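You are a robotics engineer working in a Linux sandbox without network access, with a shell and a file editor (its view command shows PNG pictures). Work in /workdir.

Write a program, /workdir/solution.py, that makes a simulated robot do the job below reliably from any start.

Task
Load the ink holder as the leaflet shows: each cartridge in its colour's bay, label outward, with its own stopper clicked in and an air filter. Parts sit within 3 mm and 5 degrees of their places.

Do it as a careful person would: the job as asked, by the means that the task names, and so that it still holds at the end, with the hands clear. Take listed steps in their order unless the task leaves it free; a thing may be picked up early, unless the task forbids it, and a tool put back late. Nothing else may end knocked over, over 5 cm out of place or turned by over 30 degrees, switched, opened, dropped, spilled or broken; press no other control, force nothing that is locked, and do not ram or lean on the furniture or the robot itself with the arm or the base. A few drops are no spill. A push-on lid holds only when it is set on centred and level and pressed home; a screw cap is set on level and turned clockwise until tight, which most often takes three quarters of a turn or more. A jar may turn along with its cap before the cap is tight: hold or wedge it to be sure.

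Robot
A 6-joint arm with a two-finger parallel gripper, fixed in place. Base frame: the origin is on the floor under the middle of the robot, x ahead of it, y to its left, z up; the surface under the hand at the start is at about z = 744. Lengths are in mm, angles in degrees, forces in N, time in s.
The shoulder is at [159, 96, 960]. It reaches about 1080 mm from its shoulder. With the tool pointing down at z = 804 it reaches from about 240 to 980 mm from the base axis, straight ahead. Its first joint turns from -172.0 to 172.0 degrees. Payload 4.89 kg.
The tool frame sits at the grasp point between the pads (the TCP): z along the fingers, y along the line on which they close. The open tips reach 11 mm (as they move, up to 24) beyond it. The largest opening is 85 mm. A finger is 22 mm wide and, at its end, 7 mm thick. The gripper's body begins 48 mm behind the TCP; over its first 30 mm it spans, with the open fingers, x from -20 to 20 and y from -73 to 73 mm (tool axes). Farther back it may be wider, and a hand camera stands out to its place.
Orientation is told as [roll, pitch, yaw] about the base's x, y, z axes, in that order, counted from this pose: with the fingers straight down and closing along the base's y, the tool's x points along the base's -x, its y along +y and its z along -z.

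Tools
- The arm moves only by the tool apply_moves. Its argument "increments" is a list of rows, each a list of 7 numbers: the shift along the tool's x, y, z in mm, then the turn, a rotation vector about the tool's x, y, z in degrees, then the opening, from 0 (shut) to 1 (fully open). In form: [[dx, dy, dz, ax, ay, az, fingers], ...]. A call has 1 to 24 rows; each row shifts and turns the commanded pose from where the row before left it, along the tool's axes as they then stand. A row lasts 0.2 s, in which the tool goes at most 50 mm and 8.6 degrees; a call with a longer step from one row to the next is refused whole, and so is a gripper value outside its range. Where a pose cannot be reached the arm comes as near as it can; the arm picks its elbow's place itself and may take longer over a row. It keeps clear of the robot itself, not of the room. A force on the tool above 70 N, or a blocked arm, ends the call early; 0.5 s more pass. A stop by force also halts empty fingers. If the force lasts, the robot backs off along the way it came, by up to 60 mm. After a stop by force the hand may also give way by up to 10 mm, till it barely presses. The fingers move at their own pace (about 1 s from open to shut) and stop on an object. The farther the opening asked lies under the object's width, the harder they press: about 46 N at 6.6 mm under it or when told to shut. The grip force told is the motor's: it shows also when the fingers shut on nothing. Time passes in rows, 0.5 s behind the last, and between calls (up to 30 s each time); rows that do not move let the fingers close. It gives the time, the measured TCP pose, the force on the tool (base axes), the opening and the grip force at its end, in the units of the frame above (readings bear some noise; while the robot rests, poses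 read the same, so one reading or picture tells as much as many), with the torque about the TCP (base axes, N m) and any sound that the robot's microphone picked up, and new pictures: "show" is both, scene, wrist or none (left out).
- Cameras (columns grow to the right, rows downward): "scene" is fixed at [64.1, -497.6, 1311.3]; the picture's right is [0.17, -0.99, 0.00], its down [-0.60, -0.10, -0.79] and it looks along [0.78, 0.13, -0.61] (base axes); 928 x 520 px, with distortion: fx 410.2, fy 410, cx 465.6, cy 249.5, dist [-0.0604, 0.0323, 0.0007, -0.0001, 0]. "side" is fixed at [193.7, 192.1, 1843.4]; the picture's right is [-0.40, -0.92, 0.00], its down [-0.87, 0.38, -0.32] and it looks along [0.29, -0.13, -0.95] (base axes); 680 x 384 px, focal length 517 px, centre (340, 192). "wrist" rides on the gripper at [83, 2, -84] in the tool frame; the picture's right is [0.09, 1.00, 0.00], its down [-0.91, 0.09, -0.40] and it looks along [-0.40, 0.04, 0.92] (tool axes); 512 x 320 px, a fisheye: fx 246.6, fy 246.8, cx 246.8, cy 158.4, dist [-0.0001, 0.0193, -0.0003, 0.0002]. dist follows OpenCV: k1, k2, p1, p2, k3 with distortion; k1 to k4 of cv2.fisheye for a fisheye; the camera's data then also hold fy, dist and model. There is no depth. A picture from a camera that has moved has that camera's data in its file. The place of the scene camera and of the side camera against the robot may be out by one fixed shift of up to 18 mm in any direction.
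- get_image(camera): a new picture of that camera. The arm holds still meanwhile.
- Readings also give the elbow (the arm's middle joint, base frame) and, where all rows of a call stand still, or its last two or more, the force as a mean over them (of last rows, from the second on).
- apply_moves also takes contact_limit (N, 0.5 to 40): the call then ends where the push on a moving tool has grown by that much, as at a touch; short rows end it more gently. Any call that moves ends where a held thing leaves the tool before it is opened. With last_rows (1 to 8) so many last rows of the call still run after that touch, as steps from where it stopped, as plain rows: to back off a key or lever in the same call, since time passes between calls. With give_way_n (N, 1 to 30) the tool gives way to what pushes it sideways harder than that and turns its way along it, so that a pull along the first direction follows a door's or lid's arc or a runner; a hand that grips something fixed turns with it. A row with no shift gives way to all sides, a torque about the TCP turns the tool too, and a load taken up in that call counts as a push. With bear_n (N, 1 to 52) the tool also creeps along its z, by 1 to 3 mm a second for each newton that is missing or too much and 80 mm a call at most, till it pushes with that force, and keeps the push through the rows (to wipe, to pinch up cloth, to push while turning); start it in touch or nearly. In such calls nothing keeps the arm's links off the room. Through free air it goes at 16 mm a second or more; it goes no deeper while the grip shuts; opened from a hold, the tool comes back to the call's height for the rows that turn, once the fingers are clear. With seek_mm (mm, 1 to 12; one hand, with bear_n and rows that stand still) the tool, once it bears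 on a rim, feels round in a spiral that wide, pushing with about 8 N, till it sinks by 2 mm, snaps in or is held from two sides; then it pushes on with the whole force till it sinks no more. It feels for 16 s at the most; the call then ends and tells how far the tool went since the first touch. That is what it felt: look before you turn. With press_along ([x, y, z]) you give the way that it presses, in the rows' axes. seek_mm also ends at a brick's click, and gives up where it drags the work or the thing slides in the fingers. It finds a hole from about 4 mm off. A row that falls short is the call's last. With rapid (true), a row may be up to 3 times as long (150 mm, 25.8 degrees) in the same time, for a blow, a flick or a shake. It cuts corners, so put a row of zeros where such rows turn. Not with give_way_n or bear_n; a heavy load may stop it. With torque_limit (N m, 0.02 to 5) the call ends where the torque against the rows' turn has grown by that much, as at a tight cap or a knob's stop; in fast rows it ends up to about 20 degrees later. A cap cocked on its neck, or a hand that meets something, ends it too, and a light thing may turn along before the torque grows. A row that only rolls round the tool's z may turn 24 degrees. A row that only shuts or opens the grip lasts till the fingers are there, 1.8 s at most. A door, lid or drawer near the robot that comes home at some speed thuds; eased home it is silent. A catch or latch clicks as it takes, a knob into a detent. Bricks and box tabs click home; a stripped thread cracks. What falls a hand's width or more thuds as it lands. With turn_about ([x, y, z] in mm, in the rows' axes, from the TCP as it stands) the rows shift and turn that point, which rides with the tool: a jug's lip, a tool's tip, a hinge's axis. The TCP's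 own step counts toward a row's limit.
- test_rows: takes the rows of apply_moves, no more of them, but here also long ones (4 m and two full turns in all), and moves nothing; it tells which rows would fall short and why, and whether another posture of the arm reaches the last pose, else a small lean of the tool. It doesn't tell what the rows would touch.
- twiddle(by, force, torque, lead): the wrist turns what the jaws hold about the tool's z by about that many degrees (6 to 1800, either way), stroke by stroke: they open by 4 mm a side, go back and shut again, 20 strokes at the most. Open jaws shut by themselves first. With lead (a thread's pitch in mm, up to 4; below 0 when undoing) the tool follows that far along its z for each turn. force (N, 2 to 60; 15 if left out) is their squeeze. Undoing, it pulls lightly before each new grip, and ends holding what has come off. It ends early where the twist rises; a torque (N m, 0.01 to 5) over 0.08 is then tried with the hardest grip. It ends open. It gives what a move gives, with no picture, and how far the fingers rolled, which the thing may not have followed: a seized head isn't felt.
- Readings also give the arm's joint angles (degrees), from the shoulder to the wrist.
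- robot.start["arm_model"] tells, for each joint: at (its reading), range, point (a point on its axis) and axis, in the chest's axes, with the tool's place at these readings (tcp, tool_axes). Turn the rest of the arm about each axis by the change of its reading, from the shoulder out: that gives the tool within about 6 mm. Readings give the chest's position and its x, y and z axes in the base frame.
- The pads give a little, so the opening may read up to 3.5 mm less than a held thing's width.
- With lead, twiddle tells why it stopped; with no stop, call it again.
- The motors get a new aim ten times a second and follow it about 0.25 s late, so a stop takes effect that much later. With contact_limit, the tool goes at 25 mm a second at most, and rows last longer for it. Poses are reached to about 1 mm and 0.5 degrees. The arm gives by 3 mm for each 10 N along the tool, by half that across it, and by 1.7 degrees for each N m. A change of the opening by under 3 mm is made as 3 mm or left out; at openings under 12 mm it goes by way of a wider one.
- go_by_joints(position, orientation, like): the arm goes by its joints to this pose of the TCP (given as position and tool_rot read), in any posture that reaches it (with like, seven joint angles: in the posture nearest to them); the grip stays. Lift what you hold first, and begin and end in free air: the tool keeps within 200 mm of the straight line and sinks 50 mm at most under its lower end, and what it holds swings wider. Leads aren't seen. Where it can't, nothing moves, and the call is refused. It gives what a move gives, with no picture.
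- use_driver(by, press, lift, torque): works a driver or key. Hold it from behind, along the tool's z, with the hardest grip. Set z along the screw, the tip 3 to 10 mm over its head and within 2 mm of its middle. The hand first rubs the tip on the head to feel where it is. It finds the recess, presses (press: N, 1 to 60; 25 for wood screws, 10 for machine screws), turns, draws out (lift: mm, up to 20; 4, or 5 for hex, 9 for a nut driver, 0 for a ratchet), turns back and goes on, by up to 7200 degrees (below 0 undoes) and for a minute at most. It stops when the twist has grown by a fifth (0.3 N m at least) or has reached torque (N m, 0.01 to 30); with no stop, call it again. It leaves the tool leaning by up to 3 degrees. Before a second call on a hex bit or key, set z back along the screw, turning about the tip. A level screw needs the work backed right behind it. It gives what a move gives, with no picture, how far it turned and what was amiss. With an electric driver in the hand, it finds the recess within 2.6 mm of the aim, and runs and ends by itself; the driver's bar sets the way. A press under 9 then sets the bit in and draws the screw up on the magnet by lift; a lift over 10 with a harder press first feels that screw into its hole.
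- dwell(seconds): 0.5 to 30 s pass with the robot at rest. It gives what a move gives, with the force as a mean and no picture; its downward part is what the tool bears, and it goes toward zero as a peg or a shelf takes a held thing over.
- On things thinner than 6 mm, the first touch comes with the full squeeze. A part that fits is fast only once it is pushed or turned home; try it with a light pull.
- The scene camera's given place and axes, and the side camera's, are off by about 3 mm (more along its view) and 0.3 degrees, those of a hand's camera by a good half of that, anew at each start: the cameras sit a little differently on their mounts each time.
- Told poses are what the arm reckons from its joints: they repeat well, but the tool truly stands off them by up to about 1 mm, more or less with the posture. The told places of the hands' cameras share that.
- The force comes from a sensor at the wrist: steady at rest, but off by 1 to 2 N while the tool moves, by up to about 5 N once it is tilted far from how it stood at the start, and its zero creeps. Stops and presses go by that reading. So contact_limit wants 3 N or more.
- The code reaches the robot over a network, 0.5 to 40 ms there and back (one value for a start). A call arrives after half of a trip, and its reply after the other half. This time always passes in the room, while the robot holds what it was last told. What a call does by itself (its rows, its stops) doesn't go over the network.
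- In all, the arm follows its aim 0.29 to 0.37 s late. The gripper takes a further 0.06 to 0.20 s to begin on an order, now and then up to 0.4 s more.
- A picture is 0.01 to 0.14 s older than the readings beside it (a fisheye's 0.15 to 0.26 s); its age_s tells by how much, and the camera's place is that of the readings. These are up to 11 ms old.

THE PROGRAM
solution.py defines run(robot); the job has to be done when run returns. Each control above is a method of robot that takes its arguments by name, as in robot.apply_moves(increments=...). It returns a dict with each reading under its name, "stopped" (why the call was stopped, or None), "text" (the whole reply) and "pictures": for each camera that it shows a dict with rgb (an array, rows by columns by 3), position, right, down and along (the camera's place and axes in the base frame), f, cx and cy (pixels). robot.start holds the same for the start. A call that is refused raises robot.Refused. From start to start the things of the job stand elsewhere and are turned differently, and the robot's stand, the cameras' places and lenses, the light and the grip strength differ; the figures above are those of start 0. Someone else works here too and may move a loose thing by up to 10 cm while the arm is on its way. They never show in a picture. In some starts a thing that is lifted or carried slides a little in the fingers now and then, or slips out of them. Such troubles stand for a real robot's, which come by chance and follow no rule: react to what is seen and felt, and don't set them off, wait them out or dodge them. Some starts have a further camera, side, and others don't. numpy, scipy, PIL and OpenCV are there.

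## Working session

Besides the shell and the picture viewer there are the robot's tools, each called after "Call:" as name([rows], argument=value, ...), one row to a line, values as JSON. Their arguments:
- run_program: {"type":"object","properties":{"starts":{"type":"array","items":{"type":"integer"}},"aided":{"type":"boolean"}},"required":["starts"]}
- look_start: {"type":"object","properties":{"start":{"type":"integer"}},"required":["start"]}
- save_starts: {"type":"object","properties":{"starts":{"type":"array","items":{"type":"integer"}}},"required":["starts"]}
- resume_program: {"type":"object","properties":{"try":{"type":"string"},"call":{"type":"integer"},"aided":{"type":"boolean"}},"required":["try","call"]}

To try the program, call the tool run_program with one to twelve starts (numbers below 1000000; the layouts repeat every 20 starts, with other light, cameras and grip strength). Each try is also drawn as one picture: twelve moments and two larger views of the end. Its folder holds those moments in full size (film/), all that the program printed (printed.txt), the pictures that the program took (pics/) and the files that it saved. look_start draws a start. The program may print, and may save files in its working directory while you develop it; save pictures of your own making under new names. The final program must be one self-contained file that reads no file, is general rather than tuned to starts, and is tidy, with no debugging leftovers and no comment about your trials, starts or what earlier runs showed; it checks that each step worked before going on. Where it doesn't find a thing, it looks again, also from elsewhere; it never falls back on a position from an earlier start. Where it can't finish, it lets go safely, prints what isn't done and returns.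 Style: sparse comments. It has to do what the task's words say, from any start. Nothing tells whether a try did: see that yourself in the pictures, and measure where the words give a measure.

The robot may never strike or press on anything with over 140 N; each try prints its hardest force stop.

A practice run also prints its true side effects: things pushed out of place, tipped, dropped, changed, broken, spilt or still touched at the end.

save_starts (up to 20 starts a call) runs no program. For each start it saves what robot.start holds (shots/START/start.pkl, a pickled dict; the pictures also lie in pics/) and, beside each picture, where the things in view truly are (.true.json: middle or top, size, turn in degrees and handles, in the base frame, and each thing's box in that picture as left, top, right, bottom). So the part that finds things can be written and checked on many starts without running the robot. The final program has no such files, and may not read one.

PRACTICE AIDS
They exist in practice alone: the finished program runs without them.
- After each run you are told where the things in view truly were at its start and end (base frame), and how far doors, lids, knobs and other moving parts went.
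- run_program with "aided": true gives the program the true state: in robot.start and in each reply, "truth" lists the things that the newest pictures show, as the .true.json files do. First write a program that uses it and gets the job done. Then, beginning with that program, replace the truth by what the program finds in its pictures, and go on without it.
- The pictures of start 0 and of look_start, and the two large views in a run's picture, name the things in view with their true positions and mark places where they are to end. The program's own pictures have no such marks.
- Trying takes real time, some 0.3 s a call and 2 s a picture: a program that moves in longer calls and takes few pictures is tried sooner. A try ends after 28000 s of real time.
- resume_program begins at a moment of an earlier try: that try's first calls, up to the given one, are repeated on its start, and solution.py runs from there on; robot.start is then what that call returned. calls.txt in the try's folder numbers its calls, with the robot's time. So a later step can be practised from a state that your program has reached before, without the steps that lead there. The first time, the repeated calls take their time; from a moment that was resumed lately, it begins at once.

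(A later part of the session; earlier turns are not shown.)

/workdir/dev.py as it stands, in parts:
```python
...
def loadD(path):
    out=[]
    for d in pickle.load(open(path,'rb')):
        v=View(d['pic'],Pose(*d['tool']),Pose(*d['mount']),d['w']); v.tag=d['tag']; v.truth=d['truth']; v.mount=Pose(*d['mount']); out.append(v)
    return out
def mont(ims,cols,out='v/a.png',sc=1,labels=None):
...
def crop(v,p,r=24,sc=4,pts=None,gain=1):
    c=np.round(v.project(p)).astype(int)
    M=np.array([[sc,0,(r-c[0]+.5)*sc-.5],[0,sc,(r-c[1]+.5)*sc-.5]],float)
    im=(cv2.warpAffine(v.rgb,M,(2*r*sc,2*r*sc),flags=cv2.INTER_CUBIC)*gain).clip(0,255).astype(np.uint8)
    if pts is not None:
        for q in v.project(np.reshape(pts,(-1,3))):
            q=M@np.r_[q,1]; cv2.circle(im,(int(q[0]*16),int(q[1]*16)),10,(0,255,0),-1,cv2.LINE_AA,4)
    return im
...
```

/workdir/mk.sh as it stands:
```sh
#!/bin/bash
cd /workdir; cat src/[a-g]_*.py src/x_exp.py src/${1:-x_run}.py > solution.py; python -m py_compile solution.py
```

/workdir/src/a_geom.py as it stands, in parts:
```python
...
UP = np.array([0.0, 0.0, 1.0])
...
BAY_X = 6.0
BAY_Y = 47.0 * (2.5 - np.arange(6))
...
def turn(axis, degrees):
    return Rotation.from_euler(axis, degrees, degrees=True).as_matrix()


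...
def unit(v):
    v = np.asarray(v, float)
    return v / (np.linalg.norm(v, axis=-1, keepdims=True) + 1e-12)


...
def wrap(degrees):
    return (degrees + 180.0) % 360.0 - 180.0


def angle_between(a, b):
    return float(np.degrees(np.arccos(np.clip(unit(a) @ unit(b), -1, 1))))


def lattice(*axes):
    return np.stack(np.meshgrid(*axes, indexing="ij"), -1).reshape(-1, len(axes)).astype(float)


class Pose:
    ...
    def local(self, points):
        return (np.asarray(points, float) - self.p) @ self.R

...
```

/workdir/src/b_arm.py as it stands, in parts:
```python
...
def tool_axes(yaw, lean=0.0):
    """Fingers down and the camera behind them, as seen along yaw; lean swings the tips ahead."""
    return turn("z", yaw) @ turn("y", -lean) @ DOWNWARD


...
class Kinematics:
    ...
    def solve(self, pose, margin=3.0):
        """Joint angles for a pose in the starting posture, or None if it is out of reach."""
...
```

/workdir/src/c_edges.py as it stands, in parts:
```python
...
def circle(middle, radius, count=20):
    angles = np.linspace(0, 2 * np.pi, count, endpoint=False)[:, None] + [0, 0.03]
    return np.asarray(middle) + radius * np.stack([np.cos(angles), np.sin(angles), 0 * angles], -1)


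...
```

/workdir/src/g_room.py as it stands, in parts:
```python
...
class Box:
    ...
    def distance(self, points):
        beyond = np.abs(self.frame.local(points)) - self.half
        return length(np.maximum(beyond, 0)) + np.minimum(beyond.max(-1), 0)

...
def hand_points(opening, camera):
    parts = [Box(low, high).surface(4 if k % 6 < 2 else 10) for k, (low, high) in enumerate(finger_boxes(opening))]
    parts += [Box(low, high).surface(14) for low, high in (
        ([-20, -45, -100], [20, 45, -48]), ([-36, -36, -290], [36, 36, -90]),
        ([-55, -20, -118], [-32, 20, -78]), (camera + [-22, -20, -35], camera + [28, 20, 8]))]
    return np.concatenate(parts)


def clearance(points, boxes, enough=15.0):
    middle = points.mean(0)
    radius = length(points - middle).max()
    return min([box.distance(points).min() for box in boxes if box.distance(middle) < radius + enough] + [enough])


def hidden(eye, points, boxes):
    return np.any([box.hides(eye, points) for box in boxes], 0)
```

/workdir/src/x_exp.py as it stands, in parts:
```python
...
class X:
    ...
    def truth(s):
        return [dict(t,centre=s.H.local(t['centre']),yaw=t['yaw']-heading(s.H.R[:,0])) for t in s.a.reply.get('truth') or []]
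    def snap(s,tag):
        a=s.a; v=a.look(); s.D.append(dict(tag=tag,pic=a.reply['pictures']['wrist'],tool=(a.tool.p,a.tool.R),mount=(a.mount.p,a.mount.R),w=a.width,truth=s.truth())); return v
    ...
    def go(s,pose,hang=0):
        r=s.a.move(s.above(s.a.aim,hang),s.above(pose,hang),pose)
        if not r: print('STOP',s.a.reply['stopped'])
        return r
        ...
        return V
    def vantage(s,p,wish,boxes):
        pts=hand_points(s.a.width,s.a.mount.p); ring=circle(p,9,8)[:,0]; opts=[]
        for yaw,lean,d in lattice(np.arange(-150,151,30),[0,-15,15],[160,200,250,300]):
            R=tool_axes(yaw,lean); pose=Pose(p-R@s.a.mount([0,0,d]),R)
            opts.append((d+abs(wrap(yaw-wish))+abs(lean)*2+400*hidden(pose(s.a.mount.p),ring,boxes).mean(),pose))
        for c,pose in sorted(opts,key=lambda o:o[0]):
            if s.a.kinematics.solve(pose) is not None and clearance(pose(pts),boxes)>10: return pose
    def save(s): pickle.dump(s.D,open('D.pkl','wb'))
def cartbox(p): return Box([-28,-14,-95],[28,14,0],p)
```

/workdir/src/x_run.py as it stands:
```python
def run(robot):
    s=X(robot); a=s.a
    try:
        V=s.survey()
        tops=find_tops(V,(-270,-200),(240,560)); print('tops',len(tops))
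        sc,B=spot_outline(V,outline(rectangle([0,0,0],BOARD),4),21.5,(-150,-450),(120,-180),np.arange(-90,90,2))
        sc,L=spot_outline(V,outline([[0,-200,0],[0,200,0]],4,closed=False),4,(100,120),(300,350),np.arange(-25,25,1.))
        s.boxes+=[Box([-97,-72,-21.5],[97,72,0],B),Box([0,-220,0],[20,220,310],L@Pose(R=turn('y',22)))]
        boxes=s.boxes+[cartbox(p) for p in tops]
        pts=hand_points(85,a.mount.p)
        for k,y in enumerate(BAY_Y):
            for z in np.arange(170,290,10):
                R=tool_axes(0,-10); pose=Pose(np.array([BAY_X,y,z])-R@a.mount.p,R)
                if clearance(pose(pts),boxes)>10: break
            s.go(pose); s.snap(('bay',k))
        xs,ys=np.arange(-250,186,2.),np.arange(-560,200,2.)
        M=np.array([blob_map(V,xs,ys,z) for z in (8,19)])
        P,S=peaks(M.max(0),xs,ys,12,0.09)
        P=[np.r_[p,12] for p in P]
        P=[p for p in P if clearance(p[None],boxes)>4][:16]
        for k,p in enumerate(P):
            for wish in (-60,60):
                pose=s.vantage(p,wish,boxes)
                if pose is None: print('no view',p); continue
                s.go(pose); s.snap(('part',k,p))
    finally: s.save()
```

Call:
run_program(starts=[100,111,115], aided=true)

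```text
start 100: the program ran to its end; ended at 327 s after 142 calls; force stops 0; side effects: none; picture: runs/010_start100/film.png
truly, at the start (base frame, mm): black ink cartridge middle [398.0, -54.0, 792.0], turned -179.0 degrees; air filter middle [590.0, -17.0, 772.0], turned -105.0 degrees; cyan ink cartridge middle [553.0, 124.0, 792.0], turned 72.0 degrees; air filter middle [367.0, -329.0, 760.0], turned -72.0 degrees; magenta ink cartridge middle [605.0, 357.0, 792.0], turned 160.0 degrees; air filter middle [345.0, -273.0, 760.0], turned -126.0 degrees; yellow ink cartridge middle [704.0, 160.0, 792.0], turned -150.0 degrees; air filter middle [643.0, -577.0, 760.0], turned 111.0 degrees; orange ink cartridge middle [502.0, 260.0, 792.0], turned -115.0 degrees; air filter middle [432.0, -208.0, 760.0], turned -125.0 degrees; grey ink cartridge middle [568.0, 283.0, 792.0], turned -11.0 degrees; air filter middle [732.0, -155.0, 756.0], turned 42.0 degrees; black stopper middle [456.0, -105.0, 752.0], turned 102.0 degrees; cyan stopper middle [418.0, -383.0, 752.0], turned -139.0 degrees; magenta stopper middle [686.0, -232.0, 752.0], turned 10.0 degrees; yellow stopper middle [487.0, -23.0, 752.0], turned -61.0 degrees
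truly, at the end (base frame, mm): black ink cartridge middle [398.0, -54.0, 792.0], turned -179.0 degrees; air filter middle [590.0, -17.0, 772.0], turned -105.0 degrees; cyan ink cartridge middle [553.0, 124.0, 792.0], turned 72.0 degrees; air filter middle [367.0, -329.0, 760.0], turned -72.0 degrees; magenta ink cartridge middle [605.0, 357.0, 792.0], turned 160.0 degrees; air filter middle [345.0, -273.0, 760.0], turned -126.0 degrees; yellow ink cartridge middle [704.0, 160.0, 792.0], turned -150.0 degrees; air filter middle [643.0, -577.0, 760.0], turned 111.0 degrees; orange ink cartridge middle [502.0, 260.0, 792.0], turned -115.0 degrees; air filter middle [432.0, -208.0, 760.0], turned -125.0 degrees; grey ink cartridge middle [568.0, 283.0, 792.0], turned -11.0 degrees; air filter middle [732.0, -155.0, 756.0], turned 42.0 degrees; black stopper middle [456.0, -105.0, 752.0], turned 102.0 degrees; cyan stopper middle [418.0, -383.0, 752.0], turned -139.0 degrees; magenta stopper middle [686.0, -232.0, 752.0], turned 10.0 degrees; yellow stopper middle [487.0, -23.0, 752.0], turned -61.0 degrees
tops 6

start 111: the program ran to its end; ended at 326 s after 142 calls; force stops 0; side effects: none; picture: runs/010_start111/film.png
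truly, at the start (base frame, mm): black ink cartridge middle [520.0, -10.0, 778.0], turned 176.0 degrees; air filter middle [629.0, -124.0, 746.0], turned -161.0 degrees; cyan ink cartridge middle [917.0, 319.0, 778.0], turned 6.0 degrees; air filter middle [819.0, -459.0, 746.0], turned -131.0 degrees; magenta ink cartridge middle [726.0, 271.0, 778.0], turned -16.0 degrees; air filter middle [768.0, -247.0, 740.0], turned -14.0 degrees; yellow ink cartridge middle [820.0, 177.0, 778.0], turned -179.0 degrees; air filter middle [580.0, -533.0, 746.0], turned -94.0 degrees; orange ink cartridge middle [823.0, 31.0, 778.0], turned 80.0 degrees; air filter middle [489.0, -219.0, 746.0], turned 121.0 degrees; grey ink cartridge middle [606.0, 194.0, 778.0], turned -93.0 degrees; air filter middle [771.0, -310.0, 746.0], turned -138.0 degrees; black stopper middle [551.0, -469.0, 738.0], turned 3.0 degrees; cyan stopper middle [775.0, -562.0, 738.0], turned -99.0 degrees; magenta stopper middle [862.0, -232.0, 740.0], turned 71.0 degrees; yellow stopper middle [791.0, -139.0, 738.0], turned -41.0 degrees
truly, at the end (base frame, mm): black ink cartridge middle [520.0, -10.0, 778.0], turned 176.0 degrees; air filter middle [629.0, -124.0, 746.0], turned -161.0 degrees; cyan ink cartridge middle [917.0, 319.0, 778.0], turned 6.0 degrees; air filter middle [819.0, -459.0, 746.0], turned -131.0 degrees; magenta ink cartridge middle [726.0, 271.0, 778.0], turned -16.0 degrees; air filter middle [768.0, -247.0, 740.0], turned -14.0 degrees; yellow ink cartridge middle [820.0, 177.0, 778.0], turned -179.0 degrees; air filter middle [580.0, -533.0, 746.0], turned -94.0 degrees; orange ink cartridge middle [823.0, 31.0, 778.0], turned 80.0 degrees; air filter middle [489.0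, -219.0, 746.0], turned 121.0 degrees; grey ink cartridge middle [606.0, 194.0, 778.0], turned -93.0 degrees; air filter middle [771.0, -310.0, 746.0], turned -138.0 degrees; black stopper middle [551.0, -469.0, 738.0], turned 3.0 degrees; cyan stopper middle [775.0, -562.0, 738.0], turned -99.0 degrees; magenta stopper middle [862.0, -232.0, 740.0], turned 71.0 degrees; yellow stopper middle [791.0, -139.0, 738.0], turned -41.0 degrees
tops 6

start 115: the program ran to its end; ended at 351 s after 146 calls; force stops 0; side effects: none; picture: runs/010_start115/film.png
truly, at the start (base frame, mm): black ink cartridge middle [605.0, 293.0, 778.0], turned 51.0 degrees; air filter middle [783.0, -41.0, 740.0], turned -9.0 degrees; cyan ink cartridge middle [856.0, 185.0, 778.0], turned -28.0 degrees; air filter middle [573.0, -140.0, 746.0], turned -82.0 degrees; magenta ink cartridge middle [520.0, -29.0, 778.0], turned -158.0 degrees; air filter middle [638.0, -204.0, 746.0], turned -121.0 degrees; yellow ink cartridge middle [608.0, 161.0, 778.0], turned -110.0 degrees; air filter middle [803.0, -215.0, 746.0], turned -165.0 degrees; orange ink cartridge middle [600.0, -62.0, 778.0], turned 9.0 degrees; air filter middle [632.0, -145.0, 746.0], turned 150.0 degrees; grey ink cartridge middle [839.0, 297.0, 778.0], turned 30.0 degrees; air filter middle [556.0, -237.0, 746.0], turned -1.0 degrees; black stopper middle [706.0, -63.0, 750.0], turned -96.0 degrees; cyan stopper middle [669.0, 45.0, 738.0], turned -152.0 degrees; magenta stopper middle [818.0, -413.0, 738.0], turned 166.0 degrees; yellow stopper middle [687.0, -237.0, 738.0], turned -89.0 degrees
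truly, at the end (base frame, mm): black ink cartridge middle [605.0, 293.0, 778.0], turned 51.0 degrees; air filter middle [783.0, -41.0, 740.0], turned -9.0 degrees; cyan ink cartridge middle [856.0, 185.0, 778.0], turned -28.0 degrees; air filter middle [573.0, -140.0, 746.0], turned -82.0 degrees; magenta ink cartridge middle [520.0, -29.0, 778.0], turned -158.0 degrees; air filter middle [638.0, -204.0, 746.0], turned -121.0 degrees; yellow ink cartridge middle [608.0, 161.0, 778.0], turned -110.0 degrees; air filter middle [803.0, -215.0, 746.0], turned -165.0 degrees; orange ink cartridge middle [600.0, -62.0, 778.0], turned 9.0 degrees; air filter middle [632.0, -145.0, 746.0], turned 150.0 degrees; grey ink cartridge middle [839.0, 297.0, 778.0], turned 30.0 degrees; air filter middle [556.0, -237.0, 746.0], turned -1.0 degrees; black stopper middle [706.0, -63.0, 750.0], turned -96.0 degrees; cyan stopper middle [669.0, 45.0, 738.0], turned -152.0 degrees; magenta stopper middle [818.0, -413.0, 738.0], turned 166.0 degrees; yellow stopper middle [687.0, -237.0, 738.0], turned -89.0 degrees
tops 6
```

```bash
cd /workdir && cat > t1.py <<'E'
from dev import *
o=[]
for s in (100,111,115):
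    V=loadD(f'runs/010_start{s}/D.pkl')
    for v in V:
        if v.tag[0]=='bay': o.append(crop(v,[BAY_X,BAY_Y[v.tag[1]],20],60,2,gain=3)); print(v.pose.p[2],end=' ')
mont(o,6)
o=[]
for s in (100,111,115):
    V=loadD(f'runs/010_start{s}/D.pkl')
    o+=[crop(v,v.tag[2],32,2) for v in V if v.tag[0]=='part']
mont(o,12,'v/b.png')
E
python t1.py
```

```text
170.1646319898155 169.86463198981554 170.2646319898155 170.37196231155048 170.77196231155045 170.27196231155045 219.7111172519697 169.7111172519697 170.10946894792053 169.30946894792058 168.81115577303808 169.61115577303804 169.9177182372461 169.9177182372461 169.81771823724608 169.81351568620005 170.0135156862001 170.97090946630948 
```

View /workdir/v/a.png

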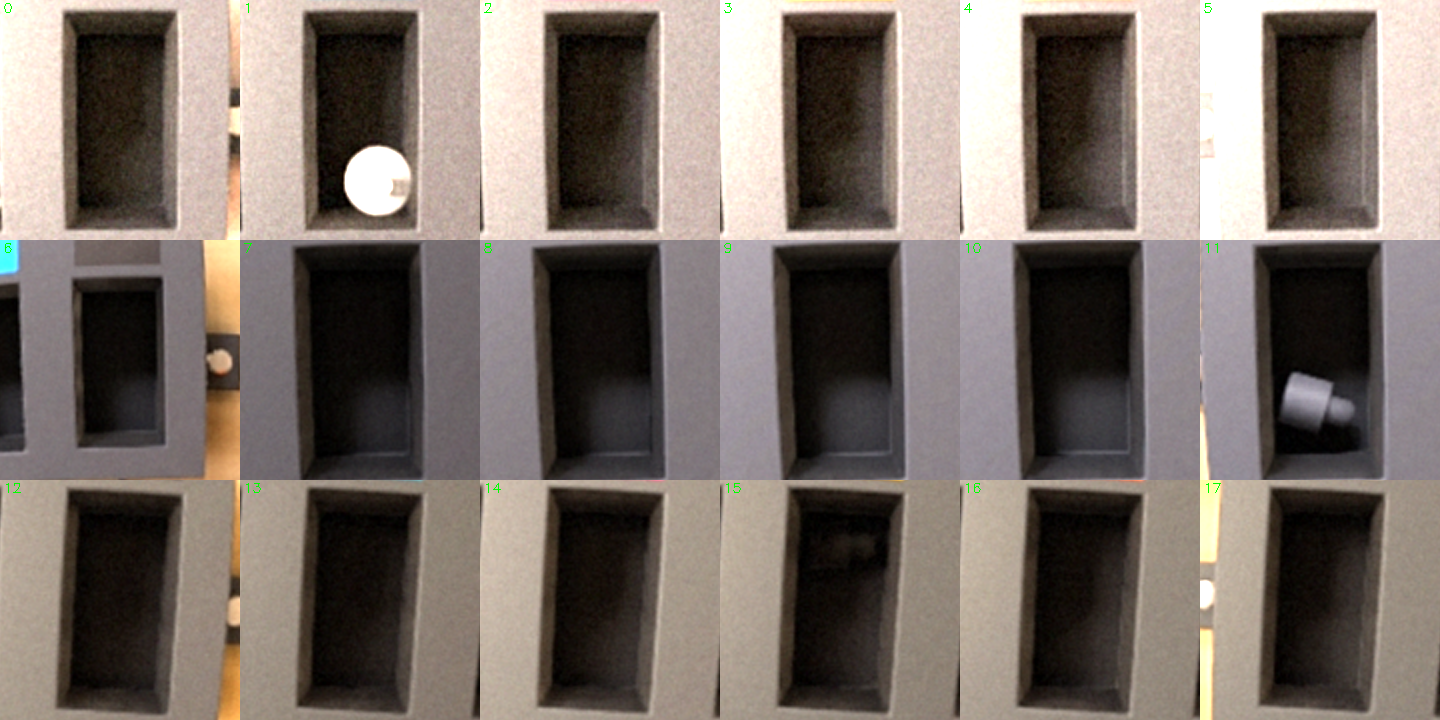

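View /workdir/v/b.png

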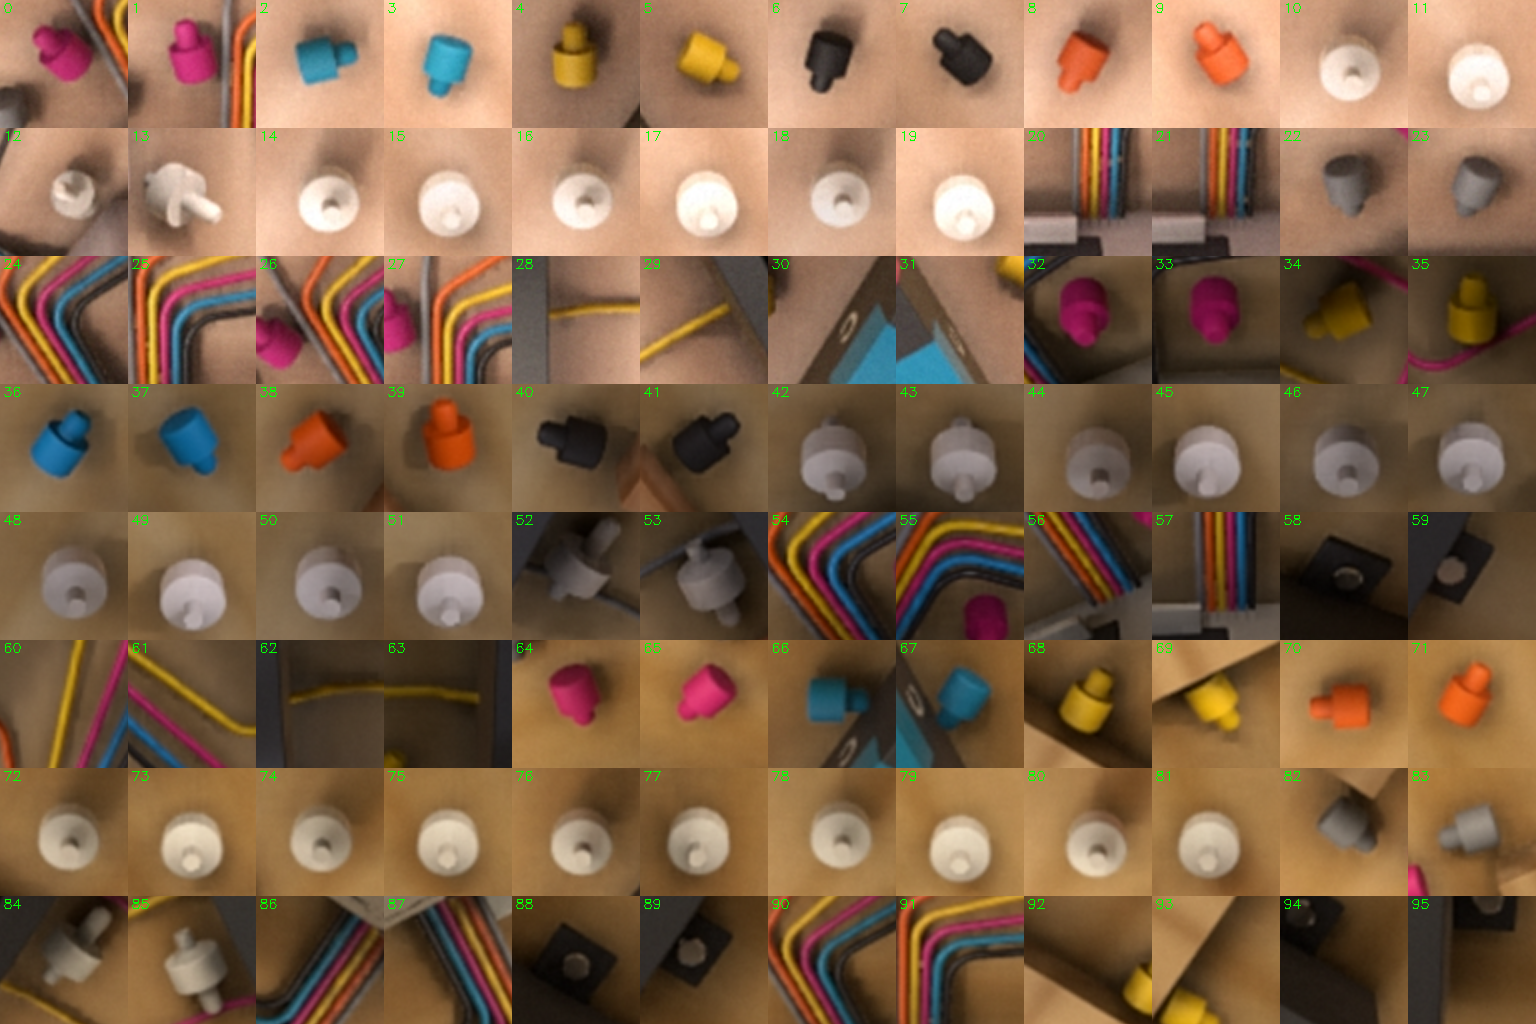

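```bash
cd /workdir && python - <<'E'
s=open('src/x_exp.py').read()
a=s.index('    def vantage'); b=s.index('    def save')
s=s[:a]+'''    def vantage(s,p,boxes,earlier,near=165):
        pts=hand_points(s.a.width,s.a.mount.p); ring=circle(p,8,8)[:,0]; opts=[]
        boxes_=[b for b in boxes if b.distance(p)<150]
        ring=ring[[clearance(q[None],boxes_)>0 for q in ring]]
        for az,polar,d in lattice(np.arange(0,360,30),[30,18,6],[0,40,90,150]):
            way=turn('yz',[-polar,az])@UP; eye=p+way*(near+d)
            alike=sum(max(0,42-angle_between(way,v.pose.p-p))**2/8 for v in earlier)
            opts.append((d-polar+0.1*abs(wrap(az))+alike+300*hidden(eye,ring,boxes_+[boxes[0]]).mean(),eye))
        for c,eye in sorted(opts,key=lambda o:o[0]):
            for yaw,lean in lattice([0,45,-45,90,-90,135,-135],[0,-20,20]):
                R=tool_axes(yaw,lean); pose=Pose(eye-R@s.a.mount.p,R)
                x,y,z=unit((pose@s.a.mount).local(p))
                if abs(x)<0.52 and -0.33<y<0.08 and pose(pts)[:,2].min()>40 and clearance(pose(pts),boxes)>10 and s.a.kinematics.solve(pose) is not None: return pose
'''+s[b:]
open('src/x_exp.py','w').write(s)
s=open('src/x_run.py').read()
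a=s.index('            for wish'); b=s.index('    finally')
s=s[:a]+'''            W=[]
            for n in range(3):
                pose=s.vantage(p,boxes,W)
                if pose is None: print('no view',p); continue
                s.go(pose); W.append(s.snap(('part',k,p)))
'''+s[b:]
s=s.replace("[:16]\n","[:14]\n        P+=[t['centre'] for t in s.truth() if abs(t['centre'][0])<40 and abs(t['centre'][1])<140]\n")
open('src/x_run.py','w').write(s)
E
./mk.sh
```

```text
(no output)
```

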